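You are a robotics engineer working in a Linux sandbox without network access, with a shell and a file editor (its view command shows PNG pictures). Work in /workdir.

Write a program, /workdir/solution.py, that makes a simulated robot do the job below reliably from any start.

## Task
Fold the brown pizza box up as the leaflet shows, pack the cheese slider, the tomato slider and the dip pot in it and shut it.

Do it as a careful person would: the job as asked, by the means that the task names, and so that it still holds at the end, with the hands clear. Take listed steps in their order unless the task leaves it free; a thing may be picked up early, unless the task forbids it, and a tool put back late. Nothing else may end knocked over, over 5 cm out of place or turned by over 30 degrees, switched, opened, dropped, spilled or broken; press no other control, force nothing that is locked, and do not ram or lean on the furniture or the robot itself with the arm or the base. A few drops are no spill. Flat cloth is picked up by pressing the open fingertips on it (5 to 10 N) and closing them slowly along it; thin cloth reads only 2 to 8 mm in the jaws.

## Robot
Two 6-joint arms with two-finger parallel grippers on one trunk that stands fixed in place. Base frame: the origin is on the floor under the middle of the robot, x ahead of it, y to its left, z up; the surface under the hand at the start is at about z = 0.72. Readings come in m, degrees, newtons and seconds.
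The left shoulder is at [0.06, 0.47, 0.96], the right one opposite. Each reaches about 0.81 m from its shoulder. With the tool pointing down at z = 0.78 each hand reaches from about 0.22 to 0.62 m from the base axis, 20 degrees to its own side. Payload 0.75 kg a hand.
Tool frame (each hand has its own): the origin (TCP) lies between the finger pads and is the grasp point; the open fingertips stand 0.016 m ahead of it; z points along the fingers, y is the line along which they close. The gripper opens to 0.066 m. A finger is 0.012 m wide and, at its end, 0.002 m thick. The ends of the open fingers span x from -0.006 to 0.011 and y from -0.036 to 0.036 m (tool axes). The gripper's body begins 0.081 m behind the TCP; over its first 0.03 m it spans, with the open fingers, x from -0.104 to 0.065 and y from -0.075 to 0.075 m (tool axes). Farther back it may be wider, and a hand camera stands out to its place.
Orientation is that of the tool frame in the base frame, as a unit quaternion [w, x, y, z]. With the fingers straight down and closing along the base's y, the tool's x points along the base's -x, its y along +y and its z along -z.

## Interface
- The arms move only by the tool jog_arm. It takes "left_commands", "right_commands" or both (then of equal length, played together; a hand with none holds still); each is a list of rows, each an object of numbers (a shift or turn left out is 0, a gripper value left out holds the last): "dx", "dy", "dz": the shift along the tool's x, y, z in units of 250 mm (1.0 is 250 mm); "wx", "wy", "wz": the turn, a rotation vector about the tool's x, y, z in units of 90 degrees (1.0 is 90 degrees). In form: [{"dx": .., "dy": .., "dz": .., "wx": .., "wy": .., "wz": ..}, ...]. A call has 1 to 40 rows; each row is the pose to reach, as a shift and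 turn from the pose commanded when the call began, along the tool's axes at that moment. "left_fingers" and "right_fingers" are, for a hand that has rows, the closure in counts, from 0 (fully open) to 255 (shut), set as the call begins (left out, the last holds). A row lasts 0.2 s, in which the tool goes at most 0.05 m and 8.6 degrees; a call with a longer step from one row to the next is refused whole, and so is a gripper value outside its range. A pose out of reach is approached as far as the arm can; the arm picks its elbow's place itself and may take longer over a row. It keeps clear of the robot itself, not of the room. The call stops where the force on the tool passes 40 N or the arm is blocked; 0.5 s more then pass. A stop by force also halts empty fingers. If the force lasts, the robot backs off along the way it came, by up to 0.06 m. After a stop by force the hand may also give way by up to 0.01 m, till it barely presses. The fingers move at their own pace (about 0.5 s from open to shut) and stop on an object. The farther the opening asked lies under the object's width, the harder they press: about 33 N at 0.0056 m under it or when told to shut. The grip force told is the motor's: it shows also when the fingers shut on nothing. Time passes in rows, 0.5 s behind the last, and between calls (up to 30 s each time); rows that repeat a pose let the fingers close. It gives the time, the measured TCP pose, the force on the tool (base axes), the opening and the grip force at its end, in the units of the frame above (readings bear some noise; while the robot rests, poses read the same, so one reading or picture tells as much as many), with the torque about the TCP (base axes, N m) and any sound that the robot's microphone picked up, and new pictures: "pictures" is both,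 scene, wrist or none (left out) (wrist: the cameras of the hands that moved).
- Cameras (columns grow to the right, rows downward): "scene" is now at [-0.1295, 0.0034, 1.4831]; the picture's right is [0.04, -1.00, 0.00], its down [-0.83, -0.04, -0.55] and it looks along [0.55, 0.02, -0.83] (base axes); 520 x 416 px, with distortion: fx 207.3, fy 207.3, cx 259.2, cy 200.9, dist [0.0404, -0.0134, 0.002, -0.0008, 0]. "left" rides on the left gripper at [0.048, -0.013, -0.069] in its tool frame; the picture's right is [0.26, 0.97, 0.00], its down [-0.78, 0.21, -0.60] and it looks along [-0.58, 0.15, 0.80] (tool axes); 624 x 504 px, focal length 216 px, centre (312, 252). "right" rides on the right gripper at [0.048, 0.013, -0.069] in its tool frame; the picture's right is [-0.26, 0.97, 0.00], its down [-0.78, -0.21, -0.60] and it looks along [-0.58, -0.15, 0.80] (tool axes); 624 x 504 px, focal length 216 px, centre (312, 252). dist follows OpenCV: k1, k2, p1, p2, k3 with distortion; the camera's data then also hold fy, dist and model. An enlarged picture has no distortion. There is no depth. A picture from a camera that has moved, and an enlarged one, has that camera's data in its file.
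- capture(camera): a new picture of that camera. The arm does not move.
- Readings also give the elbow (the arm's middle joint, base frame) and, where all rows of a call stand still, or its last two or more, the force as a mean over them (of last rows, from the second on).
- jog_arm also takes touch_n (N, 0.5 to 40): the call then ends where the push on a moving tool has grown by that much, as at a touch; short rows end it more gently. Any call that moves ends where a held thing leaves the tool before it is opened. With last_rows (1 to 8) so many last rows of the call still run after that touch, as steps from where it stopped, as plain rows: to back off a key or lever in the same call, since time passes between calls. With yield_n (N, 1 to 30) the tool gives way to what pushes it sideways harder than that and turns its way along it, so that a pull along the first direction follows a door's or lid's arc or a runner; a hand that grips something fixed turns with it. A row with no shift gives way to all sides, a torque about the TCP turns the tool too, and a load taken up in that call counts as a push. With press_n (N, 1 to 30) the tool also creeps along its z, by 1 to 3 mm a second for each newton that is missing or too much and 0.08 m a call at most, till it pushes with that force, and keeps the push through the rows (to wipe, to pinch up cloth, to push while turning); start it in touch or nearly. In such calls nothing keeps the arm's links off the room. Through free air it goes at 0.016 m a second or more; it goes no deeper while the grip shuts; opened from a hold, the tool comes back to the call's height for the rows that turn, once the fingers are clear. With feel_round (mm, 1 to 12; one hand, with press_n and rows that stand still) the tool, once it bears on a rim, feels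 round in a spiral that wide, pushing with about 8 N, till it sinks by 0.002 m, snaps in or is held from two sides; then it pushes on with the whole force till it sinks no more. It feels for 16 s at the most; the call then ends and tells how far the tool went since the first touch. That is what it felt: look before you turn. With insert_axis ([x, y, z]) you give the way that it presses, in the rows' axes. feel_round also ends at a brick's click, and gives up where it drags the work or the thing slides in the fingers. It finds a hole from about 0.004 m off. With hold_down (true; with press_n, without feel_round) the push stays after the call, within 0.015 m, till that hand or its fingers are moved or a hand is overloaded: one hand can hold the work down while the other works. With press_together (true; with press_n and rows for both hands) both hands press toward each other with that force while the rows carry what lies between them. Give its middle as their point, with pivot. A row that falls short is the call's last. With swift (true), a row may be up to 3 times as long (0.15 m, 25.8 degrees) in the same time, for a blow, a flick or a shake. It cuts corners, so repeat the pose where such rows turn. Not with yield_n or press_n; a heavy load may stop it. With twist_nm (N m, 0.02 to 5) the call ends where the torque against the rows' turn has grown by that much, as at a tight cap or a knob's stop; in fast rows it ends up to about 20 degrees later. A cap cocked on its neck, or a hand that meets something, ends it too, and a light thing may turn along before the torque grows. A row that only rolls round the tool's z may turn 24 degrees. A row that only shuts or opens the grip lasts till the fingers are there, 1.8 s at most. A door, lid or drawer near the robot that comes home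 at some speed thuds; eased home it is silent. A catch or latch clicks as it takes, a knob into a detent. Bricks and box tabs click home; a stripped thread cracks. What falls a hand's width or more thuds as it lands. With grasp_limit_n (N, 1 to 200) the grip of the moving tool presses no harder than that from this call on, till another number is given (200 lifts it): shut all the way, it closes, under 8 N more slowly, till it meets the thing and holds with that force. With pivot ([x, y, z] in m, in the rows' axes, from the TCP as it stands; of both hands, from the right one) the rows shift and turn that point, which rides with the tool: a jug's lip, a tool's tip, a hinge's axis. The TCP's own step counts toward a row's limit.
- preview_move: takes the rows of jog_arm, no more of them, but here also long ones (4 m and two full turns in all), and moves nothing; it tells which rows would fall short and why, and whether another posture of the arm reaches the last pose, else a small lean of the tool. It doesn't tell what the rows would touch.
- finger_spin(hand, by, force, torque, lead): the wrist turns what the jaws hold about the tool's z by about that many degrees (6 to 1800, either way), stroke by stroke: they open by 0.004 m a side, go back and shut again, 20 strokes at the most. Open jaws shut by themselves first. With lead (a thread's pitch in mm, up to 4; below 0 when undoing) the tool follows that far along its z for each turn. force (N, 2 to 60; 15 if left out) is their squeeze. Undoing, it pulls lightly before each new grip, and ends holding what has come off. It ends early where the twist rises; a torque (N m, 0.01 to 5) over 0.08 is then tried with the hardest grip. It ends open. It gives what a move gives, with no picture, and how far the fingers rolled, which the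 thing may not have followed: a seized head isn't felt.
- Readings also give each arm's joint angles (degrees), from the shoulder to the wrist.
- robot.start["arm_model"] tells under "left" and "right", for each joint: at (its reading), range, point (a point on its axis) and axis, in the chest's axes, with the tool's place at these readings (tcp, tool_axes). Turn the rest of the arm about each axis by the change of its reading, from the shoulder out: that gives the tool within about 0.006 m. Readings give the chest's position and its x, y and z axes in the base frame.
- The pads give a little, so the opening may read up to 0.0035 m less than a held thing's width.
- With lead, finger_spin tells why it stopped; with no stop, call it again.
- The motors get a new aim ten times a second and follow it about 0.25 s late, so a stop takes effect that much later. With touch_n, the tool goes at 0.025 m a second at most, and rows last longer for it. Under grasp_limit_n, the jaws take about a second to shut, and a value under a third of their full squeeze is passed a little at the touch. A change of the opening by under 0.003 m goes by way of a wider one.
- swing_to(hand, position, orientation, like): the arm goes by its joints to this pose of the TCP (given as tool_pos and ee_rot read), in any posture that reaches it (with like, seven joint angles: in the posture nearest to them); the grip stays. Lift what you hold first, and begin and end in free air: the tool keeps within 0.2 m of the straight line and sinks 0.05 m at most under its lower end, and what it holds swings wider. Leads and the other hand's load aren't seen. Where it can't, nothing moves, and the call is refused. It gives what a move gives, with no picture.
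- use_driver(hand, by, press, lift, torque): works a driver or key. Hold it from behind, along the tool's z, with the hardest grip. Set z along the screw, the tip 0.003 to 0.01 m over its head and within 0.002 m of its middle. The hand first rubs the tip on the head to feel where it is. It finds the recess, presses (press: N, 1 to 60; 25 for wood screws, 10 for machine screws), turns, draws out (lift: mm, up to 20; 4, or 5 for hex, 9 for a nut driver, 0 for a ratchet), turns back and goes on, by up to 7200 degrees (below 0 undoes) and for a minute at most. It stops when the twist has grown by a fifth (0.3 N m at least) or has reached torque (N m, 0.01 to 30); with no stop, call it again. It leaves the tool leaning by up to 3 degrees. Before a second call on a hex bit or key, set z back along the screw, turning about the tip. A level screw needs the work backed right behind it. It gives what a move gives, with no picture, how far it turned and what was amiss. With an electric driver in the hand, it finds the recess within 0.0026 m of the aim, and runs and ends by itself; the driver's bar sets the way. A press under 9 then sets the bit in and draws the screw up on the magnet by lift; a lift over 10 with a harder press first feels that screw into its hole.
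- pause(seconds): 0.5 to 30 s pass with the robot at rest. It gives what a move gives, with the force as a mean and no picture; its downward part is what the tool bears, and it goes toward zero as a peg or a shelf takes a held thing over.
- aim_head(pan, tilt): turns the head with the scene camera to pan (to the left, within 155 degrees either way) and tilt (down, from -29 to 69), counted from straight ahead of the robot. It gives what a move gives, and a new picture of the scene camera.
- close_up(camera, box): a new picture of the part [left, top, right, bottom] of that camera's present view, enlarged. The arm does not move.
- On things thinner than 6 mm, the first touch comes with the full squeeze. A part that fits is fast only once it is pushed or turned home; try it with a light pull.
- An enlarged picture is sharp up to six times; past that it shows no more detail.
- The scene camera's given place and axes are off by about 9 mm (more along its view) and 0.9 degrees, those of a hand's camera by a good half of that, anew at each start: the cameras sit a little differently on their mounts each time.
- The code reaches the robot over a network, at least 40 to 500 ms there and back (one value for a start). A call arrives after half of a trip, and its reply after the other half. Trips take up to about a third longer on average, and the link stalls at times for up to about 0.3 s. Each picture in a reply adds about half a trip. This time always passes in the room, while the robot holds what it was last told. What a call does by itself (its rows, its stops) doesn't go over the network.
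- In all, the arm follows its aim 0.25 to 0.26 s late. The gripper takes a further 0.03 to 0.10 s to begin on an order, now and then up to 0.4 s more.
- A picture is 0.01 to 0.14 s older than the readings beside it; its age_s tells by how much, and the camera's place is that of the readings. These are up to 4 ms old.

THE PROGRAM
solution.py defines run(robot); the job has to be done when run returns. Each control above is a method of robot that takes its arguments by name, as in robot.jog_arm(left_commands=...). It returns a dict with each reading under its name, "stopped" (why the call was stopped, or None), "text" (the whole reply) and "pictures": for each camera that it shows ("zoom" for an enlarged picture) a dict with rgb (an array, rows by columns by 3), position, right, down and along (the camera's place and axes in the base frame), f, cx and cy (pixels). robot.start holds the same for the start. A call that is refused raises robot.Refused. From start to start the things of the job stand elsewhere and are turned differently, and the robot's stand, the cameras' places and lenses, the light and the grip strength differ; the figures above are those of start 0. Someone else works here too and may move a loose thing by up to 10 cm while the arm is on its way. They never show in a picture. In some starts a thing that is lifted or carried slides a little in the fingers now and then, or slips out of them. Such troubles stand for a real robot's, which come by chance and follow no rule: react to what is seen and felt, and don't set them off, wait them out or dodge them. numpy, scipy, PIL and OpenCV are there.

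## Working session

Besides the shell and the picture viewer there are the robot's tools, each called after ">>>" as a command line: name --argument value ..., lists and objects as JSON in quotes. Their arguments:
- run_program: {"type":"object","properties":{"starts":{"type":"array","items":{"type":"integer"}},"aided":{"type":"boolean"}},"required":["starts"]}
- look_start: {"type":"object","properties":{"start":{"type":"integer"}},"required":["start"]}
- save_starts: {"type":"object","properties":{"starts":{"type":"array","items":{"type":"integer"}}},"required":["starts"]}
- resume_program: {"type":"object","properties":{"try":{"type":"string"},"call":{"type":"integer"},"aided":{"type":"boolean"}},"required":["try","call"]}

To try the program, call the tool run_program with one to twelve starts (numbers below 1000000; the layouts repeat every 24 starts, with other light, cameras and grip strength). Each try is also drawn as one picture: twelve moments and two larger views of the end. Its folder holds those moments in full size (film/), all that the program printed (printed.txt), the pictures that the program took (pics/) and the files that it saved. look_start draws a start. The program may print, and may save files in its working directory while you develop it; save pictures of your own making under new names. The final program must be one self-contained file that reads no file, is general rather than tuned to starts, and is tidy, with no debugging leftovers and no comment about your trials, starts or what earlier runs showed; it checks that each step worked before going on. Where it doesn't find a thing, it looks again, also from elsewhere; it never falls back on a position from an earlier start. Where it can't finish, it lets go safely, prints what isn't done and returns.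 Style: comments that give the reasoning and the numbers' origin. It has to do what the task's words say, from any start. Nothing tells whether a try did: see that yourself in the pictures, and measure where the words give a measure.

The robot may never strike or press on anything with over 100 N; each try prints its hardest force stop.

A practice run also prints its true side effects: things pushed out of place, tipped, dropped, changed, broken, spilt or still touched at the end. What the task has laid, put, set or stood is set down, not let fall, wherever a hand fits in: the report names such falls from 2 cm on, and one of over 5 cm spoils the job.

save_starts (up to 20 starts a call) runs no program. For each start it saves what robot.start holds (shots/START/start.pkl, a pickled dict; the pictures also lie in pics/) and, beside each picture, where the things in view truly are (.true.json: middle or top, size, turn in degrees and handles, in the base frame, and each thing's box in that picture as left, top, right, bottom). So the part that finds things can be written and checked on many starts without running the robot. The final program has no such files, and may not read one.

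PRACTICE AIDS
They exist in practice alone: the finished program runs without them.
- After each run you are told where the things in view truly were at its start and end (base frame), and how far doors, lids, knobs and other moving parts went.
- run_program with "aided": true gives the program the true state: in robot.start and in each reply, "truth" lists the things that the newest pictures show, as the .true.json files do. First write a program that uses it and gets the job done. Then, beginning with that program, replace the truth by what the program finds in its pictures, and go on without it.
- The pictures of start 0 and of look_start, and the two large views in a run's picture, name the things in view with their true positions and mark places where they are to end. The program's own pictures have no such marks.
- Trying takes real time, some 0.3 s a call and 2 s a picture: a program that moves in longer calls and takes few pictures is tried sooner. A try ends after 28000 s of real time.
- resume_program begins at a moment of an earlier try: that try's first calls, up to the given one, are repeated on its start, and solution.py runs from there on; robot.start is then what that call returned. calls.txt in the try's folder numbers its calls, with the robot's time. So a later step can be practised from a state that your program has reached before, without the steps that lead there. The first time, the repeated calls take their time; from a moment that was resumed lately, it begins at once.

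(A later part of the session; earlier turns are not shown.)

```bash
cd /workdir; cat src/e_vision.py
```

```text
# ---------------------------------------------------------------- seeing

def sample(image, pixels):
    return map_coordinates(image, [pixels[..., 1] - 0.5, pixels[..., 0] - 0.5], order=1, mode='nearest')


def edge_samples(spacing=6.0):
    """Points along all panels' rims, on both faces: panel number, place in the flat blank, direction."""
    found = []
    for number, panel in enumerate(PANELS.values()):
        corners = np.array(panel.corners, float)
        for a, b in zip(corners, np.roll(corners, -1, axis=0)):
            for d in np.arange(3, norm(b - a) - 2, spacing):
                found += [(number, *(a + unit(b - a) * d), z, *unit(b - a), 0) for z in (0, CARD)]
    found = np.array(found)
    return found[:, 0].astype(int), found[:, 1:4], found[:, 4:]


RIM_PANEL, RIM_POINT, RIM_RUN = edge_samples()


def rim_points(box, index=slice(None), shift=0.0, inset=0.0):
    """The rim samples in the room, shifted along the rim, and set in by a share of the way to the card's other face."""
    R, t = (np.array([getattr(slab, key) for slab in box.slabs.values()])[RIM_PANEL[index]] for key in 'Rt')
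    points = RIM_POINT[index] + shift * RIM_RUN[index] + inset * UP * (CARD - 2 * RIM_POINT[index])
    return np.einsum('nij,nj->ni', R, points) + t


def finger_outline():
    """Points and directions along the edges of the open fingers that the hand's camera sees against the room."""
    points, runs = [], []
    for s in (1, -1):
        near, far = np.array([8.2, s * (FULL_GAP / 2 + 1.5), TIP[2]]), np.array([-1.6, s * FULL_GAP / 2, TIP[2]])
        flank, face = np.array([0.2, s * 0.45, -1]), np.array([-0.35, s * 0.1, -1])
        for a, b in ((near + flank * 3, near + flank * 22), (far + [7.8, 0, 0], far + [1.5, 0, 0]),
                     (far + face * 3, far + face * 30)):
            points += [a + (b - a) * f for f in np.linspace(0, 1, 8)]
            runs += [unit(b - a)] * 8
    return np.array(points), np.array(runs)


def hidden_by(balls, eye, points):
    """Whether the robot's balls stand between the eye and the points; those around the eye itself do not count."""
    to_balls, wide = balls - eye, np.resize(RADII, balls.shape[-2]) + 4
    along, far = unit(points - eye) @ np.swapaxes(to_balls, -1, -2), norm(to_balls)[..., None, :]
    return ((far ** 2 - along ** 2 < wide ** 2) & (along > 0) & (along < norm(points - eye)[..., None])
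            & (far > wide + 8)).any(-1)


class View:
    """A picture, its camera, and the robot's own parts that may hide things in it."""

    def __init__(self, picture, arm, balls):
        self.arm, self.balls = arm, balls
        self.read = arm and arm.read
        self.told = (np.column_stack([picture[key] for key in ('right', 'down', 'along')]),
                     np.array(picture['position']) * 1000)
        self.R, self.eye = self.told
        self.focal = np.array([picture['f'], picture.get('fy', picture['f'])])
        self.centre = np.array([picture['cx'], picture['cy']])
        self.lens = picture.get('dist')
        self.raw = picture['rgb'].astype(np.float32)
        self.rgb = cv2.GaussianBlur(self.raw, (0, 0), 0.7)
        self.grey = self.rgb.mean(-1)
        # Red minus blue over the sum tells brown card from the grey table whatever the shading.
        # Where the red is overexposed, up to half of that difference is lost.
        red, _, blue = np.moveaxis(self.rgb, -1, 0)
        self.warmth = (red - blue) / (self.rgb.sum(-1) + 30) * np.interp(red, [243, 255], [1, 1.8])

    @cached_property
    def structure(self):
        """Local means of the products xx, xy and yy of the brightness' relative slopes."""
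        shade = np.log(cv2.GaussianBlur(self.raw.mean(-1), (0, 0), 0.6) + 15)
        y, x = np.gradient(shade)
        return [cv2.GaussianBlur(product, (0, 0), 1.1) for product in (x * x, x * y, y * y)]

    @cached_property
    def blind(self):
        """Zero where the picture shows the room, nan where the robot is in the way."""
        rows, columns = self.grey.shape
        rays = self.rays(np.stack(np.meshgrid(np.arange(2, columns, 4.0), np.arange(2, rows, 4.0)), -1))
        seen = self.shows(self.eye + rays * ((TABLE - self.eye[2]) / np.minimum(rays[..., 2:], -0.05)), 4)
        return np.where(cv2.resize(seen.astype(np.uint8), (columns, rows), interpolation=cv2.INTER_NEAREST), 0, np.nan)

    def project(self, points, pose=None):
        R, eye = pose or (self.R, self.eye)
        d = (points - eye) @ R
        p = d[..., :2] / np.maximum(d[..., 2:], 1e-3)
        if self.lens is not None:
            k1, k2, p1, p2, k3 = self.lens
            r2, xy = (p ** 2).sum(-1, keepdims=True), p.prod(-1, keepdims=True)
            p = p * (1 + k1 * r2 + k2 * r2 ** 2 + k3 * r2 ** 3) + 2 * xy * [p1, p2] + (r2 + 2 * p ** 2) * [p2, p1]
        return p * self.focal + self.centre

    def rays(self, pixels):
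        p = (pixels - self.centre) / self.focal
        return unit(np.concatenate([p, np.ones_like(p[..., :1])], -1)) @ self.R.T

    def shows(self, points, border=8):
        """Whether points are in the picture and not behind the robot."""
        pixels, d = self.project(points), points - self.eye
        far, rays = norm(d), unit(d)
        seen = (pixels > border).all(-1) & (pixels < np.array(self.grey.shape[::-1]) - border).all(-1)
        seen &= (d @ self.R[:, 2] > 20) & (PLATE.range_along(self.eye, rays) > far)
        return seen & ~hidden_by(self.balls, self.eye, points)

    def card_range(self, box, pixels):
        rays = self.rays(pixels)
        return np.min([slab.range_along(self.eye, rays) for slab in box.solids()], axis=0)

    def outline(self, box, index=np.arange(len(RIM_PANEL))):
        """Rim samples that should show as edges: numbers, pixels, outward normals, and whether card lies behind."""
        index = index[self.shows(rim_points(box, index))]
        points = rim_points(box, index)
        pixels, far = self.project(points), norm(points - self.eye)
        normals = unit(self.project(rim_points(box, index, 1.0)) - pixels + 1e-9)[:, ::-1] * [1, -1]
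        beyond = self.card_range(box, pixels + np.multiply.outer([-7, -3, -0.8, 0.8, 3, 7], normals)) - far
        flip = beyond[2] > beyond[3]
        normals[flip], beyond[:, flip] = -normals[flip], beyond[::-1, flip]
        inner = np.isfinite(beyond[3:]).all(0) & (beyond[3] > 8)
        edge = (abs(beyond[2]) < 5) & (inner | np.isinf(beyond[3:]).all(0))
        return index[edge], pixels[edge], normals[edge], inner[edge]

    def edginess(self, pixels, normals, inner, steps):
        """How much each step along the normals looks like the edge; from 1 on it counts as one."""
        line = pixels[:, None] + normals[:, None] * steps[:, None]
        before, behind = (line + normals[:, None] * d for d in (-1, 1))
        # Against the room, warmth drops; a drop onto the black of the robot does not count.
        lit = np.minimum(*(sample(self.grey, line + normals[:, None] * d) for d in (-3, 3))) > 35
        drop = (sample(self.warmth, before) - sample(self.warmth, behind)) * lit / 0.035
        # Against other card, there is the cut edge's pattern or a step in brightness.
        x, y = normals.T[..., None]
        xx, xy, yy = (sample(image, line) for image in self.structure)
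        slope = np.sqrt(np.maximum(xx * x * x + 2 * xy * x * y + yy * y * y, 0)) / 0.045
        return np.where(inner[:, None], slope, drop)

    def support(self, box, index):
        """Evidence for these rim samples: up to 1 for each that lies on an edge, down to -1 for each that does not."""
        _, pixels, normals, inner = self.outline(box, index)
        return np.sum(np.clip(self.edginess(pixels, normals, inner, np.arange(-2.0, 3)).max(1), 0, 2) - 1)

    def match(self, box, reach):
        """Where the edges really are, searched within 'reach' pixels: numbers, pixels, normals, how many were sought."""
        index, pixels, normals, inner = self.outline(box)
        if reach > 6:       # edges within the card's own area are too easily mistaken from afar
            index, pixels, normals, inner = (a[~inner] for a in (index, pixels, normals, inner))
        steps = np.arange(-reach, reach + 0.1, 0.5)
        edge = self.edginess(pixels, normals, inner, steps)
        best, rows = edge.argmax(1), np.arange(len(index))
        found = (edge[rows, best] > 1) & (best > 0) & (best < len(steps) - 1)
        best = np.clip(best, 1, len(steps) - 2)
        a, b, c = (edge[rows, best + k] for k in (-1, 0, 1))
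        offset = steps[best] + 0.5 * np.clip(0.5 * (a - c) / (a - 2 * b + c - 1e-9), -1, 1)
        # Where the fluted cut face shows, the edge is found about a third of the way into it.
        points, middles = rim_points(box, index), rim_points(box, index, inset=0.35)
        cut_shows = np.sum((middles - points) * (self.eye - points), axis=1) > 0
        offset += cut_shows * np.sum((pixels - self.project(middles)) * normals, axis=1)
        return index[found], (pixels + normals * offset[:, None])[found], normals[found], len(index)

    def contrast(self, image, points, outward, places):
        """For each place (x, y, heading) of an outline: summed contrast across it, and how many samples show."""
        turns, limit = np.swapaxes(rot(2, np.radians(places[:, 2])), 1, 2), np.array(image.shape[::-1]) - 1
        image, values = image + self.blind, []
        for ring in (points - outward, points + outward):
            x, y = np.moveaxis(np.clip(self.project(ring @ turns + (places * [1, 1, 0])[:, None]), 0, limit), -1, 0)
            values.append(image[y.astype(int), x.astype(int)])
        difference = np.clip(values[0] - values[1], -0.5, 1)
        return np.nansum(difference, axis=1), np.isfinite(difference).sum(1)

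    def stronger(self, channel, than, least):
        """From 0 to 1: where a colour outweighs another by the logarithm 'least' more than it does in grey things.

        Patches much wider than the food, such as clothes, are left out.
        """
        ratio = np.log((self.rgb[..., channel] + 10) / (self.rgb[..., than] + 10))
        image = np.clip((ratio - np.percentile(ratio[self.grey > 60], 25) - least) / 0.4, 0, 1) * (self.grey > 25)
        if self.arm is None:
            width = int(0.08 * self.focal[0]) | 1       # 80 mm, a metre off
            image = cv2.morphologyEx(image, cv2.MORPH_TOPHAT, np.ones((width, width), np.uint8))
        return image


def match_fingers(view, grey, mount, reach):
    """Where the dark fingers' outline lies in the mean of a hand's pictures."""
    points, runs = finger_outline()
    pixels = view.project(points, mount)
    normals = unit(view.project(points + runs * 0.1, mount) - pixels)[:, ::-1] * [1, -1]
    inside = np.c_[np.full(len(points), 2.0), np.sign(points[:, 1]) * (FULL_GAP / 2 + 6), np.full(len(points), -4.0)]
    normals *= np.sign(np.sum((pixels - view.project(inside, mount)) * normals, axis=1))[:, None]
    steps = np.arange(-reach - 1, reach + 1.01, 0.25)
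    profile = sample(grey, pixels[:, None] + normals[:, None] * steps[:, None])
    rise = profile[:, 8:] - profile[:, :-8]
    weight = (np.maximum(rise - 0.6 * rise.max(1)[:, None], 0)
              * (abs(np.arange(rise.shape[1]) - rise.argmax(1)[:, None]) < 8))
    offset = weight @ steps[4:-4] / (weight.sum(1) + 1e-9)
    found = rise.max(1) > 20
    return points[found], (pixels + normals * offset[:, None])[found], normals[found]


def grid(middle, reach, step, turn=0, turn_step=1):
    """Places (x, y, heading) around a middle one."""
    shifts = np.arange(-(reach // step), reach // step + 1) * step
    turns = np.arange(-(turn // turn_step), turn // turn_step + 1) * turn_step
    return middle + np.stack(np.meshgrid(shifts, shifts, turns), -1).reshape(-1, 3)


def best_match(marks, places):
    """The place where outlines (view, image, points, outward) match best, and their mean contrast there.

    Hidden samples count for a little less than a fair match, so that it gains nothing to hide.
    """
    scores = []
    for part in np.array_split(places, len(places) // 3000 + 1):
        total, seen = np.sum([view.contrast(*mark, part) for view, *mark in marks], axis=0)
        scores.append(total / (0.7 * seen + 0.3 * max(len(mark[2]) for mark in marks) + 1))
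    scores = np.concatenate(scores)
    return places[scores.argmax()], scores.max()


def slide_box(views, box, reach, step, turn):
    """The box at the place where its outline best parts card from the rest, within 'reach' and 'turn' of where it is."""
    marks, back = [], rot(2, np.radians(box.place[2]))
    for view in views:
        index, _, normals, inner = view.outline(box, np.arange(0, len(RIM_PANEL), 3))
        points = (rim_points(box, index) - box.place * [1, 1, 0]) @ back
        outward = unit(normals @ view.R[:, :2].T) @ back * step * 0.7
        marks.append((view, view.warmth / 0.07, points[~inner], outward[~inner]))
    return box.moved(best_match(marks, grid(box.place, reach, step, turn, step / 3))[0])


def bent(box, hinges, angles):
    """The two creases of the wall top lie too close to tell apart, so they are taken to bend alike."""
    angles = dict(zip(hinges, angles))
    return box.folded(angles | {'inner wall': angles['wall top']} if 'wall top' in angles else angles)


def swing_hinges(views, box, ranges):
    """The box with the named hinges at those angles of their ranges that the pictures support best."""
    tries = [bent(box, ranges, angles) for angles in itertools.product(*ranges.values())]
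    tries += [box.folded(TUCKED)] * ('wall top' in ranges)
    moving = np.flatnonzero(norm(rim_points(tries[0]) - rim_points(tries[-1])) > 4)
    moving = moving[::len(moving) // 150 | 1]         # an odd stride takes both faces
    return max(tries, key=lambda guess: sum(view.support(guess, moving) for view in views)
               - sum(abs(guess.angles[name] - box.angles[name]) for name in ranges) / 20)


def find_blank(view):
    """The flat blank's place in a scene picture, by sliding its shape over the card-coloured cells; or None."""
    cell = 4.0
    x, y = np.arange(0, 900, cell), np.arange(-700, 600, cell)
    points = np.stack(np.broadcast_arrays(x[:, None], y, TABLE + CARD), -1)
    warmth, grey = (sample(image, view.project(points)) for image in (view.warmth, view.grey))
    shown = view.shows(points, 2) & (grey > 60)
    warmth -= np.percentile(warmth[shown], 35)          # the bare table sets the light's colour
    vote = np.where((warmth > 0.05) & (warmth < 0.24), 1, -1).astype(np.float32) * shown
    best = 0, None
    for heading in range(0, 360, 3):
        shape = np.zeros((201, 201), np.uint8)
        for panel in PANELS.values():
            corners = np.array(panel.corners) @ rot(2, np.radians(heading))[:2, :2].T / cell + 100
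            cv2.fillConvexPoly(shape, np.round(corners[:, ::-1]).astype(np.int32), 1)
        kernel = 2.0 * shape - cv2.dilate(shape, np.ones((11, 11)))     # card inside, none in a band around
        score = cv2.filter2D(vote, -1, kernel, borderType=cv2.BORDER_CONSTANT)
        i, j = np.unravel_index(score.argmax(), score.shape)
        if score[i, j] > best[0]:
            best = score[i, j], (x[i], y[j], heading)
    return Box(best[1]) if best[0] * cell ** 2 > 40000 else None      # a third of the blank's area at least


def rectangle_marks(length, width):
    """Points along the sides of a rectangle about the origin, and the outward direction at each."""
    outward = np.repeat([(1.0, 0, 0), (0, 1, 0), (-1, 0, 0), (0, -1, 0)], 14, axis=0)
    along = np.cross(UP, outward) * np.tile(np.linspace(-0.93, 0.93, 14), 4)[:, None]
    return (outward + along) * [length / 2, width / 2, 0], outward


def find_leaflet(views, box):
    """The leaflet's stand: a white board of 420 x 328 mm that leans back at 54 degrees and faces the work."""
    points, outward = rectangle_marks(420, 328)
    lean, middle = rot(0, np.radians(54)), UP * (TABLE + 164 * sin(54))
    places = grid([450, 0, 0], 650, 20, 180, 5)
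    toward = (box.place - places)[:, :2]
    places = places[(np.sum(unit(toward) * np.c_[sin(places[:, 2]), -cos(places[:, 2])], axis=1) > 0.75)
                    & (abs(norm(toward) - 400) < 200) & (places[:, 0] > 200)]
    for step, blot in ((16, 17), (7, 5), (3, 1)):       # at first the print is blotted out
        whites = [np.log(cv2.morphologyEx(view.rgb.min(-1), cv2.MORPH_CLOSE, np.ones((blot, blot))) + 20) / 0.2
                  + np.where(view.grey > 70, 0, np.nan) for view in views]
        place, _ = best_match([(view, white, points @ lean.T + middle, outward @ lean.T * step)
                               for view, white in zip(views, whites)], places)
        places = grid(place, 2.5 * step, step / 2.5, step / 2, step / 10)
    R = rot(2, np.radians(place[2])) @ lean
    return Slab(rectangle(-210, 210, -200, 164), 60, R, place * [1, 1, 0] + middle - R[:, 2] * 60)


def find_tray(view, near):
    """The steel tray of 100 x 270 mm, by the fine lines of its rim."""
    points, outward = rectangle_marks(104, 274)
    xx, _, yy = view.structure
    mark = view, np.sqrt(xx + yy) / 0.08, points + UP * (TABLE + 7), outward * 5
    place, _ = best_match([mark], grid([*near[:2], 0], 90, 6, 90, 3))
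    place, _ = best_match([mark], grid(place, 6, 2, 3, 1))
    return Slab(rectangle(-50, 50, -135, 135), 9, rot(2, np.radians(place[2])), np.r_[place[:2], TABLE])


def loose_hinges(panel):
    """The hinges that work on a panel may have bent, in the order to search them, and the angles to try."""
    if panel == 'front wall':       # unless it is tucked in, it springs back into these ranges
        return [{'front wall': range(0, 71, 5), 'wall top': range(0, 73, 6)}]
    if panel == 'lid':
        return [{'back wall': range(35, 96, 6), 'lid': range(0, 95, 5)}, {'flap': range(40, 112, 4)}]
    ears = [name for name in PANELS if PANELS[name].parent == panel and 'ear' in name]
    return ([{panel: range(-20 if 'ear' in panel else 0, 112, 3)}] if panel else []) + [
        {ear: range(-21, 6, 3)} for ear in ears]


# How far off the calibration's unknowns may be: per arm six joints and the camera's turn and place, then
# the scene camera's turn and place.
ARM_DOUBT = np.r_[np.radians([1, 1, 1, 3, 2, 3]), np.radians([0.6] * 3), [5.0] * 3]
DOUBT = np.r_[ARM_DOUBT, ARM_DOUBT, np.radians([1.0] * 3), [9.0] * 3] / 2
# After it, a hand's camera is still a little off, in another way in each posture.
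POSTURE_DOUBT = np.r_[np.tile(np.r_[np.zeros(6), np.radians([0.06] * 3), [0.25] * 3], 2), np.zeros(6)]
HINGES = [name for name in PANELS if name not in ('base', 'inner wall')]


class Watcher(Mover):
    """Adds the cameras: calibration, and following the box through its folds."""

    def __init__(self, robot):
        super().__init__(robot)
        self.errors = np.zeros(len(DOUBT))
        self.scene = None
        for arm in self.arms:
            (R, eye), (p, tool) = View(robot.start['pictures'][arm.name], arm, None).told, self.tool_reading(arm)
            arm.mount = Rotation.from_matrix(tool.T @ R).as_matrix(), (eye - p) @ tool

    def arm_errors(self, arm, errors):
        return errors[:12] if arm is self.left else errors[12:24]

    def mount(self, arm, errors):
        e = self.arm_errors(arm, errors)
        return turn(e[6:9]) @ arm.mount[0], arm.mount[1] + e[9:]

    def camera(self, view, errors):
        if view.arm is None:
            return turn(errors[24:27]) @ view.told[0], view.told[1] + errors[27:]
        tip, R = view.arm.pose(view.read + self.arm_errors(view.arm, errors)[:6])
        mount_R, mount_p = self.mount(view.arm, errors)
        return R @ mount_R, tip + R @ (mount_p - TIP)

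    def view(self, picture, arm=None):
        view = View(picture, arm, np.concatenate([a.balls(a.measured()) for a in self.arms]))
        view.R, view.eye = self.camera(view, self.errors)
        return view

    def hand_view(self, arm):
        return self.view(self.robot.capture(camera=arm.name)['pictures'][arm.name], arm)

    def zoom_view(self, around=None, size=290):
        """An enlarged scene picture of about 'size' mm to each side of a point, or of the box."""
        scene = self.scene
        if around is None:
            points = rim_points(self.box)
            around = points[points[:, 0] > 200].mean(0)         # the robot's plate hides the rest
        middle, half = scene.project(around), size * scene.focal[0] / norm(around - scene.eye)
        limits = np.clip(np.r_[middle - [half, half * 0.8], middle + [half, half * 0.8]], 0,
                         np.tile(scene.grey.shape[::-1], 2))
        reply = self.robot.close_up(camera='scene', box=limits.astype(int).tolist())
        return self.view(reply['pictures']['zoom'])

    def fit(self, views, box, reaches, hinges=(), doubt=POSTURE_DOUBT):
        """Fit the box's place, the named hinges and the calibration, as far as it is in doubt, to the views' edges.

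        Returns the box, the calibration and the share of the edges that lie within 2 pixels.
        """
        count = 3 + len(hinges)
        x = start = np.r_[box.place, [box.angles[name] for name in hinges], self.errors]
        hands = [[view for view in views if view.arm is arm] for arm in self.arms if doubt is DOUBT]
        hands = [(group[0], np.mean([view.grey for view in group], axis=0)) for group in hands if group]
        doubt = np.r_[20, 20, 3, [1.5] * len(hinges), doubt]
        steps = np.diag(doubt)[doubt > 0]

        def unpack(x):
            return bent(box.moved(x[:3]), hinges, x[3:count]), x[count:]

        def misses(x):
            guess, errors = unpack(x)
            points = rim_points(guess)
            out = [np.sum((view.project(points[index], self.camera(view, errors)) - pixels) * normals, axis=1)
                   for view, (index, pixels, normals, _) in zip(views, rims)]
            out += [3 * np.sum((view.project(points, self.mount(view.arm, errors)) - pixels) * normals, axis=1)
                    for (view, _), (points, pixels, normals) in zip(hands, fingers)]
            return np.concatenate(out)

        for reach in reaches:
            guess, errors = unpack(x)
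            for view in views:
                view.R, view.eye = self.camera(view, errors)
            rims = [view.match(guess, reach) for view in views]
            fingers = [match_fingers(view, grey, self.mount(view.arm, errors), reach) for view, grey in hands]
            miss = misses(x)
            slopes = np.array([misses(x + step * 1e-3) - miss for step in steps]).T / 1e-3
            for _ in range(5):      # Gauss-Newton with Cauchy weights, so that false edges count for little
                weighted = slopes.T / (1 + (miss / max(0.7, reach / 5)) ** 2)
                x = x - np.linalg.solve(weighted @ slopes + np.eye(len(steps)),
                                        weighted @ miss + (x - start)[doubt > 0] / doubt[doubt > 0]) @ steps
                miss = misses(x)
        matched = sum(len(rim[0]) for rim in rims)
        return *unpack(x), np.sum(abs(miss[:matched]) < 2) / max(60, sum(rim[3] for rim in rims))

    def locate(self, views, box, panel, reach):
        """The box as the views show it, searched within 'reach' of this one, and the share of its edges found."""
        for view in views:
            view.R, view.eye = self.camera(view, self.errors)
        if reach > 30:
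            box = slide_box(views, box, reach, 14, 35)
        box = self.fit(views, slide_box(views, box, 30, 6, 10), (10, 7))[0]
        for ranges in loose_hinges(panel):
            box = swing_hinges(views, box, ranges)
        box, _, share = self.fit(views, box, (8, 5, 3), [h for h in HINGES if not (box.tucked and h in TUCKED)])
        return box, share

    def lookout(self, arm, panel):
        """A pose from which the hand's camera sees the box, and the arm hides little from the scene camera."""
        n, some = 1200, np.arange(0, len(RIM_PANEL), 13)
        points = rim_points(self.box, some)
        weights = 1.0 + 6 * (np.array(list(PANELS))[RIM_PANEL[some]] == panel)
        z = unit(self.rng.uniform([-1, -1, -1.4], [1, 1, -0.9], (n, 3)))
        q = arm.solve(np.average(points, 0, weights) - z * self.rng.uniform(170, 290, (n, 1)),
                      frame(z, self.rng.normal(size=(n, 3))))
        q = q[joint_room(q) > 8]
        q = q[self.free_space(arm, q, arm.gap) > 40]
        if not len(q):
            raise Miss(f'the {arm.name} camera has no free view')
        tips, R = arm.pose(q)
        d = (points - (tips + R @ (arm.mount[1] - TIP))[:, None]) @ R @ arm.mount[0]
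        # The fingers fill the lower part of the picture.
        seen = (abs(d[..., 0]) < 1.25 * d[..., 2]) & (abs(d[..., 1] + 0.63 * d[..., 2]) < 0.46 * d[..., 2])
        balls = arm.balls(q)
        score = (seen - 1.5 * hidden_by(balls, self.scene.eye, points)) @ weights / weights.sum()
        for slab in self.things.values():
            score -= 0.3 * hidden_by(balls, self.scene.eye, slab.t[None])[:, 0] * (slab.t[2] < TABLE + 10)
        return arm.pose(q[(score - 0.08 * abs(q - arm.q).max(1)).argmax()])

    def look_around(self, panel=None):
        """Pictures of the box from both hands and from above."""
        for arm in self.arms:
            try:
                self.fly(arm, *self.lookout(arm, panel))
            except Miss as miss:
                print(f'Looking from where the hand is: {miss}')
        return [self.zoom_view(), *map(self.hand_view, self.arms)]

    def look(self, panel=None, before=None):
        """Find the box again after work on a panel: near where it should be, else anywhere within reach of that."""
        guesses = [self.box] + [before] * (before not in (None, self.box))
        guesses += [Box(box.place, 'lid' if box.ground == 'base' else 'base', box.angles)
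                    for box in guesses if panel == 'back wall']
        for least in (0.55, 0.5, 0.4):
            views = self.look_around(panel)
            found = [self.locate(views, box, panel, 30) for box in guesses[:4 if panel == 'back wall' else 1]]
            if max(share for _, share in found) < 0.62:
                found += [self.locate(views, box, panel, 210) for box in guesses]
            box, share = max(found, key=lambda pair: pair[1])
            self.note('look', box, [share for _, share in found])
            if share > least:
                self.box = box
                return
        raise GiveUp('the box is not to be made out in the pictures')

    def check_place(self):
        """Someone may have moved the box since the last look."""
        moved = slide_box([self.zoom_view()], self.box, 110, 10, 0)
        self.note('check', moved.place - self.box.place)
        if norm(moved.place - self.box.place) > 15:
            raise Miss('the box has been moved')

    def viewpoints(self, arm, count):
        """Poses with unlike wrist angles from which the hand's camera has the blank in the middle of its picture."""
        n = 3000
        tips = self.box.at(30, 0, 0) + self.rng.uniform([-120, -200, 110], [200, 260, 180], (n, 3))
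        R = tilted(unit((arm.shoulder - self.box.at(0, 0)) * [1, 1, 0]), self.rng.uniform(-12, 48, n),
                   self.rng.uniform(-35, 35, n), self.rng.uniform(-180, 180, n))
        q = arm.solve(tips, R)
        eye, look = tips + R @ (arm.mount[1] - TIP), R @ unit([-0.25, 0, 0.95])
        centred = eye + look * ((TABLE - eye[:, 2]) / look[:, 2])[:, None]
        q = q[(joint_room(q) > 5) & (look[:, 2] < -0.6) & (abs(q[:, 5]) < 2.3)
              & (norm(centred - self.box.at(45, 0)) < 75)]
        q = q[self.free_space(arm, q, FULL_GAP) > 45]
        if len(q) < count:
            raise Miss(f'the {arm.name} camera cannot get a look at the blank')
        chosen = [abs(q - arm.q).max(1).argmin()]
        while len(chosen) < count:
            chosen.append(norm((q[:, None] - q[chosen]) * [2, 1, 1, 1, 1, 0.5]).min(1).argmax())
        q = q[chosen][np.argsort(q[chosen, 5])]
        return zip(*arm.pose(q if abs(q[0, 5] - arm.q[5]) < abs(q[-1, 5] - arm.q[5]) else q[::-1]))

    def calibrate(self):
        """The readings are degrees off, the work needs millimetres: use the blank as a calibration target."""
        views = []
        for arm in self.arms:
            for tip, R in self.viewpoints(arm, 6):
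                try:
                    self.fly(arm, tip, R)
                except Miss as miss:
                    print(f'Looking from where the hand is: {miss}')
                self.move(arm, rest=1)
                views.append(self.hand_view(arm))
            self.park(arm)
        views.append(self.zoom_view())
        box, errors, share = self.fit(views, self.box, (40, 28, 18, 10, 5, 3, 3), doubt=DOUBT)
        self.note('calibration', share)
        if share < 0.6:
            raise Miss('the pictures of the blank do not agree')
        self.box, self.errors, self.things['leaflet'] = box, errors, find_leaflet(views[::2], box)
        self.scene.R, self.scene.eye = self.camera(self.scene, errors)
        for arm in self.arms:
            arm.offsets = self.arm_errors(arm, errors)[:6]
            self.settle(arm)

    def find_bearings(self):
        """Find the blank and calibrate on it. If that fails, look again with the hands out of the way."""
        self.scene = self.view(self.robot.start['pictures']['scene'])
        for _ in range(4):
            self.box = find_blank(self.scene)
            try:
                if self.box is None:
                    raise Miss('the blank is not in view')
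                self.things['leaflet'] = find_leaflet([self.scene], self.box)
                return self.calibrate()
            except Miss as miss:
                print(f'Looking again: {miss}')
            for arm in self.arms:
                self.park(arm)
            self.scene = self.view(self.robot.capture(camera='scene')['pictures']['scene'])
        raise GiveUp('could not find the flat box')
```

```bash
cd /workdir; sed -n 1,340p src/f_fold.py
```

```text
# ---------------------------------------------------------------- folding
# Measured on this card: a crease bent to some angle springs back to 0.64 of what that exceeds 15 degrees,
# and resists with about 1.6 N mm a radian for each mm of its length.

HOLD_FORCE = 24.0       # on the base: with the finger's friction enough for the folds, and well under the 40 N stop
EDGE_PUSH = 12.5        # on a flat panel's edge: enough to lift it past its yield, less than the holder bears
FOLD_GAP = 40.0
LID_PLACE = np.array([518.0, -4.0, 46.0])
PACKING_PLACE = np.array([358.0, -100.0, 68.0])
WALL_HEIGHT = 58.0
STRIP = tuple(TUCKED)
NOSE_UP = 36.0                  # what the back wall's crease keeps of a right angle, under the box's weight
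SPREAD = {'side': 70, 'fron': 55, 'wing': 32, 'flap': 64}      # how far from its middle a panel's edge is worked at
STRIP_SPOTS = (22, 52, 82)      # along the inner wall's edge: on a tab or clear of both


def rest_after(peak):
    return 0.64 * max(peak - 15, 0)


def peak_for(rest):
    return rest / 0.64 + 15


def fold_force(angle, rest, length, radius):
    return 1.6 * length * np.radians(max(angle - max(rest, rest_after(angle)), 0)) / radius


def stacked(ways):
    """Tips and axes of many strokes, from a list of their steps."""
    return np.stack([way[0] for way in ways], 1), np.stack([way[1] for way in ways], 1)


def outer_finger(R, outward, gap):
    """From between the jaws to the end of the finger that lies toward 'outward'."""
    y = R[..., 1]
    return y * np.sign(np.sum(y * outward, axis=-1, keepdims=True)) * gap / 2


def under_edge(edge, radial, outward, depth, R, gap=FOLD_GAP):
    """Where the tip is when a panel's edge has ridden 'depth' up the outer finger's face.

    Once the panel is steeper than the finger, the finger's end pushes on its face, that far from the edge.
    """
    along = np.cross(UP, outward)
    down = unit(R[..., 2] - np.multiply.outer(R[..., 2] @ along, along))
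    steeper = (-radial @ outward > down @ outward)[..., None]
    return edge + depth * np.where(steeper, -radial, down) - outer_finger(R, outward, gap)


class Folder(Watcher):
    """The folds. One hand presses the box on the table, the other works."""

    def __init__(self, robot):
        super().__init__(robot)
        self.peaks = {}             # how far each crease has been bent
        self.lifts = Counter()      # how often each arm has been at each panel; if one fails, the other gets a turn

    def insist(self, what, done, action, panel, tries, place=None, slack=6):
        """Bring the box to its place and attempt a step at a panel, until the look after it shows that it is done."""
        for _ in range(tries):
            if done():
                return
            if place is not None:
                self.bring(place, slack)
            self.attempt(what, action, panel)
        if not done():
            raise GiveUp(f'could not {what}')

    def attempt(self, what, action, panel=None):
        before = self.box
        for step in (action, self.withdraw):
            try:
                step()
            except Miss as miss:
                self.note('miss', what, miss)
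                print(f'Trouble on the way to {what}: {miss}')
        self.look(panel, before)

    def withdraw(self):
        """Take all push off both hands, loosen their hold and lift them the way that is freest."""
        for arm in self.arms:
            if arm.force.any():
                arm.q = arm.measured()
            if arm.holding:
                self.release(arm, self.opening(arm) + 20)
        paths = {}
        for arm in self.arms:
            tip, R = arm.pose()
            if tip[2] < TABLE + 75:
                ups = UP - np.linspace(0, 1, 4)[:, None] * R[:, 2] * [1, 1, 0] / max(-R[2, 2], 0.5)
                tips = tip + ups[:, None] * np.linspace(0, TABLE + 85 - tip[2], 7)[1:, None]
                space = np.nan_to_num(self.free_space(arm, arm.solve(tips, R), arm.gap), nan=-99)
                paths[arm] = self.straight(arm, [Way(tip, R), Way(tips[np.minimum(space, 20).sum(1).argmax(), -1], R, step=25)])
        if paths:
            self.play(paths)

    def stand_clear(self):
        for step in (self.withdraw, lambda: self.park(self.left), lambda: self.park(self.right)):
            try:
                step()
            except Miss as miss:
                print(f'Trouble in drawing back: {miss}')

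    def best_place(self, wish, shapes, margin, *tasks):
        """The place nearest the wished one where the box, in all these shapes, keeps a margin to the room.

        Each task lists ways (arm, opening, tips, axes) to work at the box as it stands; one should be possible there.
        """
        here = self.box.place
        points = np.concatenate([rim_points(shape)[::6] for shape in shapes]
                                + [slab.world(np.c_[slab.corners, 0 * slab.offsets])
                                   for shape in shapes for slab in shape.solids()])
        outside = {name: solid for name, solid in (self.things | {'plate': PLATE}).items()
                   if name == 'tray' or self.box.slabs['base'].distance(solid.t) > 5}
        best = np.array(wish, float)
        for spread in (35, 25, 10, 4):
            places = best + self.rng.normal(0, spread, (200, 3)) * [1, 1, 0.18] * np.arange(200).clip(0, 1)[:, None]
            turns = rot(2, np.radians(places[:, 2] - here[2]))

            def there(points):
                return (points - here * [1, 1, 0]) @ np.swapaxes(turns, 1, 2) + (places * [1, 1, 0])[:, None]

            # If it cannot be helped, the tray may be nudged; the leaflet less so, and the rest not at all.
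            cost = norm((places - wish) * [1, 1, 4])
            for name, solid in outside.items():
                overlap = np.maximum(margin - solid.distance(there(points), sideways=True).min(1), 0)
                cost += {'tray': 0.5, 'leaflet': 4}.get(name, 20) * overlap ** 2
            for task in tasks:
                hardships = []
                for arm, gap, tips, R in task:
                    q = arm.solve(there(tips), turns[:, None] @ R)
                    clear = np.nan_to_num(clearance(arm.balls(q, gap), self.room()))
                    hardships.append((np.maximum(6 - joint_room(q), 0) ** 2 + np.maximum(14 - clear, 0) ** 2).max(1))
                cost += 2 * np.min(hardships, axis=0)
            best = places[cost.argmin()]
        return best

    def pressing_plans(self, arm, spots, boxes, keep=300, dragged=None):
        """Ways to press with the shut fingers on one of the spots (u, v) of the panels that lie on the table."""
        n = 900
        home = unit((arm.shoulder - boxes[0].at(*spots[0])) * [1, 1, 0])
        R = tilted(home, self.rng.uniform(-30, 52, n), self.rng.uniform(-42, 42, n), self.rng.uniform(-180, 180, n))
        choice = self.rng.integers(len(spots), size=n)
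        spots = np.c_[np.array(spots)[choice], CARD + resting_height(R)]
        places = [boxes[0]] + [dragged] * bool(dragged)
        tips = np.stack([box.slabs[box.ground].world(spots) for box in places], 1)
        tilt = np.degrees(np.arccos(-R[:, 2, 2]))
        flat = [name for name in PANELS if all(box.axes(name)[2, 2] > 0.99 for box in boxes)]
        cost = 0.1 * tilt + np.maximum(tilt - 42, 0) + 2 * choice * bool(dragged)
        return self.rate(arm, R, tips, 0, boxes + places[1:], flat, cost, keep)

    def ridge_plans(self, arm, u, alongs, boxes):
        """Ways to press on the wall top with the shut fingers, their broad way across it so that they stay on it."""
        n, (out, along, _) = 400, self.box.axes()
        lean, ahead = self.rng.uniform(-45, 45, n), self.rng.uniform(-12, 12, n)
        R = tilted(along, lean, -ahead, self.rng.choice([0, 180], n) + self.rng.uniform(-25, 25, n))
        spots = np.c_[np.full(n, u), self.rng.choice(alongs, n), WALL_HEIGHT + resting_height(R)]
        return self.rate(arm, R, self.box.slabs['base'].world(spots)[:, None], 0, boxes,
                         (*STRIP, 'side+', 'front ear+', 'front ear-'), abs(lean) / 8 + abs(ahead) / 4, 100)

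    def team(self, options):
        """Of several (worker's plans, holder's plans), the best pair."""
        score, work, hold = max((self.pair(*option) for option in options), key=lambda found: found[0])
        self.note('team', score, work, hold)
        if work is None:
            raise Miss('there is no room for both hands')
        return work, hold

    def make_room(self, arm, postures):
        """Park the other hand if it is near any of these postures."""
        other = self.other(arm)
        if arm_to_arm(arm.balls(postures), other.balls()).min() < 30 and not other.force.any():
            self.park(other)

    def hover(self, arm, tip, R, gap):
        """Come to a place above the work and take out what the arm is off there."""
        self.fly(arm, tip, R, gap)
        self.move(arm, Way(tip, R), rest=1)
        if not self.other(arm).force.any():
            self.check_place()

    def press(self, plan, force=HOLD_FORCE):
        tip, R = plan.tips[0], plan.R
        self.make_room(plan.arm, plan.q)
        self.hover(plan.arm, tip + UP * 18, R, 0)
        self.move(plan.arm, Way(tip, R, step=6), Way(tip, R, -UP * force), rest=1)

    def drag(self, place):
        """Drag the flat blank under two pressing fingers, which grip the card a little better than the table does.

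        They press far apart and near the corners of panels, or the table's friction would win in a turn;
        for the same reason the finger that goes less far presses less.
        """
        start, end = self.box, self.box.moved(place)
        spots = {self.left: [(120, 130), (120, 80), (70, 130), (75, 80), (175, 75), (120, 40)],
                 self.right: [(-120, -130), (-70, -130), (-120, -80), (-75, -80), (-170, -75), (-75, -40)]}
        plans = self.team([[self.pressing_plans(arm, spots[arm], [start], 40, end) for arm in self.arms]])
        travels = [norm(plan.tips[1] - plan.tips[0]) for plan in plans]
        loads = {plan.arm: 5 + 9 * travel / max(travels) for plan, travel in zip(plans, travels)}
        for plan in plans:
            self.press(plan, loads[plan.arm])
        aims = {plan.arm: plan.tips[0] for plan in plans}
        for share in (1, 0.6, 0.6):
            left = [(plan.tips[1] - plan.arm.pose(plan.arm.measured())[0]) * [1, 1, 0] for plan in plans]
            if max(norm(left)) < 5:
                break
            paths = {}
            for plan, d in zip(plans, left):
                tips = np.linspace(aims[plan.arm], aims[plan.arm] + d * share, int(max(norm(left)) / 10) + 3)
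                force = 2.5 * d / max(norm(d), 5) - UP * loads[plan.arm]
                paths[plan.arm] = [(plan.arm.solve(tip, plan.R), force) for tip in [*tips, tips[-1]]]
                aims[plan.arm] = tips[-1]
            if any(joint_room(path[-1][0]) < -9 for path in paths.values()):
                break
            self.play(paths)
        self.box = end

    def pinch(self, arm, force=14):
        """Shut the jaws on card, so lightly that their opening still shows whether there is any."""
        arm.holding = True
        self.move(arm, gap=0, rest=5, grasp_limit_n=force)
        self.show(arm, 'pinch')
        if self.opening(arm) < 0.7:
            raise Miss('the jaws shut on nothing')

    def release(self, arm, gap):
        arm.holding = False
        self.move(arm, gap=gap, rest=2, grasp_limit_n=200)

    def pinch_pose(self, box, name, along, depth, side, flip):
        """Tip and axes for the jaws astride a standing wall, 'depth' down from its top, the wrist leaning along it."""
        crease, angle = box.crease(name), box.angles[name]
        z = -np.multiply.outer(cos(side), crease.radial(angle)) - np.multiply.outer(sin(side), crease.along)
        tip = (crease.middle + crease.radial(angle) * (PANELS[name].reach - depth)
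               + crease.normal(angle) * PANELS['wall top'].reach / 2 * (name == 'front wall')
               + np.multiply.outer(along, crease.along))
        return tip, frame(z, np.multiply.outer(flip, crease.normal(angle)))

    def holding_plans(self, arm, boxes, name, depth, swivel=False):
        """Ways to come down astride a standing wall, go along with all these boxes and leave it again.

        With 'swivel' the hand keeps its axes and lets the wall turn between the fingers.
        """
        n, path = 300, [boxes[0], *boxes, boxes[-1]]
        along, side = self.rng.uniform(-1, 1, n) * SPREAD[name[:4]], self.rng.uniform(-35, 35, n)
        flip = self.rng.choice([-1, 1], n)
        tips, R = stacked([self.pinch_pose(box, name, along, depth, side, flip) for box in path])
        if swivel:
            R[:] = R[:, :1]
        tips[:, [0, -1]] -= R[..., 2][:, [0, -1]] * (depth + 20)
        return self.rate(arm, R, tips, 32, path, STRIP if name == 'front wall' else [name],
                         abs(along) / 20 + abs(side) / 8)

    def grab(self, plan, force):
        """Pinch a wall as planned. Returns the ways from there on."""
        ways = [Way(*pose) for pose in zip(plan.tips, plan.R)]
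        self.make_room(plan.arm, plan.q)
        self.hover(plan.arm, *ways[0][:2], 32)
        self.move(plan.arm, ways[1])
        self.pinch(plan.arm, force)
        return ways[1:]

    def take_hold(self, boxes, walls, depth=24, force=14):
        """Pinch one of the walls with the hand that goes best along with the boxes. Returns the arm and its ways."""
        plans = [plan for name in walls for arm in self.arms for plan in self.holding_plans(arm, boxes, name, depth)]
        if not plans:
            raise Miss('no hand can get hold of the box')
        plan = max(plans, key=lambda plan: plan.score)
        self.note('hold', round(plan.score), plan.arm.name)
        return plan.arm, self.grab(plan, force)

    def shift(self, place, walls):
        """Pinch one of the standing walls and slide the box along the table."""
        arm, (start, end, away) = self.take_hold([self.box, self.box.moved(place)], walls)
        self.move(arm, *[way._replace(tip=way.tip + UP * 3) for way in (start, end)], end, rest=1)
        self.box = self.box.moved(place)
        self.release(arm, 32)
        self.move(arm, away)

    def edge_stroke(self, name, start, peak, R, swing, along):
        """Box and way for each step of the stroke that raises a panel whose edge is off the table.

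        Past upright the hand leans back by 'swing' more, which spares reach.
        """
        crease, reach = self.box.crease(name), PANELS[name].reach
        steps = []
        for angle in np.linspace(start, peak, int((peak - start) / 6) + 2):
            depth = np.interp(angle, [start + 15, start + 50], [min(reach * sin(start), 12), 12])
            axes = about(crease.along, swing * np.interp(angle, [70, 125], [0, 1])) @ R
            tip = under_edge(crease.point(angle, reach, along), crease.radial(angle), crease.out, depth, axes)
            force = (0.8 * fold_force(angle, start, 176, reach - depth) * crease.normal(angle)
                     - np.interp(angle, [25, 55], [6, 0]) * crease.radial(angle))
            steps.append((self.box.folded({name: angle}), Way(tip, axes, force)))
        return steps

    def plan_lift(self, name, stroke, alongs, inwards, off_line=20):
        """Both hands' parts in a stroke that starts at the edge of a panel; the holder presses in line with it.

        The open hand leans 15 degrees away from the panel, so that the finger's face is a steep ramp.
        Returns the holder's plan, the working arm, its axes at the first touch, and the stroke's arguments.
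        """
        box, crease, n = self.box, self.box.crease(name), 250
        lean, side = self.rng.uniform(10, 22, n), self.rng.uniform(17, 28, n) * self.rng.choice([-1, 1], n)
        flip, swing = self.rng.choice([0, 180], n), self.rng.uniform(0, 28, n)
        R = tilted(crease.out, lean, side, flip)
        first = tilted(crease.out, self.rng.uniform(3, lean - 4), -3 * np.sign(side), flip + 12 * np.sign(side))
        options = []
        for along in alongs:
            steps = stroke(R, swing, along)
            boxes, ways = zip(*[steps[k] for k in np.r_[0, np.linspace(0, len(steps) - 1, 5), 1].astype(int)])
            tips = np.stack([way.tip for way in ways], 1)
            tips[:, :2] += crease.out * 8
            tips[:, -1] += UP * 15 - crease.out * 50        # where the soft arm jumps to if the finger slips off
            axes = np.stack([first] + [way.R for way in ways[1:]], 1)
            spots = [(crease.middle + crease.along * (along + aside) - crease.out * inward - box.at(0, 0))
                     @ box.axes()[:2].T for aside in (-off_line, 0, off_line) for inward in inwards]
            cost = 0.5 * abs(lean - 15) + 0.3 * (abs(side) - 17) + abs(along) / 25 + swing / 20
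            touched = STRIP if name == 'front wall' else [name]
            options += [([plan._replace(index=(plan.index, along))
                          for plan in self.rate(arm, axes, tips, FOLD_GAP, boxes, touched, cost + 5 * self.lifts[name, arm])],
                         self.pressing_plans(self.other(arm), spots, list(boxes[1:6:2]))) for arm in self.arms]
        work, hold = self.team(options)
        i, along = work.index
        self.lifts[name, work.arm] += 1
        return hold, work.arm, first[i], (R[i], swing[i], along)

    def engage_edge(self, arm, R, tip, force, outward):
        """Bring the finger down beside the edge, onto the table if the edge is low, and up to it."""
        low = tip[2] - abs(R[2, 1]) * FOLD_GAP / 2 < TABLE + 2
        tip, down = tip + UP * 4.9 * abs(R[2, 0]), -UP * 5 * low
        self.hover(arm, tip + outward * 8 + UP * 12, R, FOLD_GAP)
        self.move(arm, Way(tip + outward * 7, R, NO_FORCE, 5), Way(tip + outward * 7, R, down), Way(tip, R, down, 4),
                  Way(tip, R, force + down), rest=1)

    def start_lift(self, arm, first, R, crease, reach, along):
        """Flat card offers no gap to get under: push on its edge, and return the ways that lift it by 33 degrees.

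        One corner of the finger's end takes the edge up by friction. That would slip at about 15 degrees,
        so after 4 mm the hand rocks from the axes 'first' to R, which walks the other corner under the edge.
```

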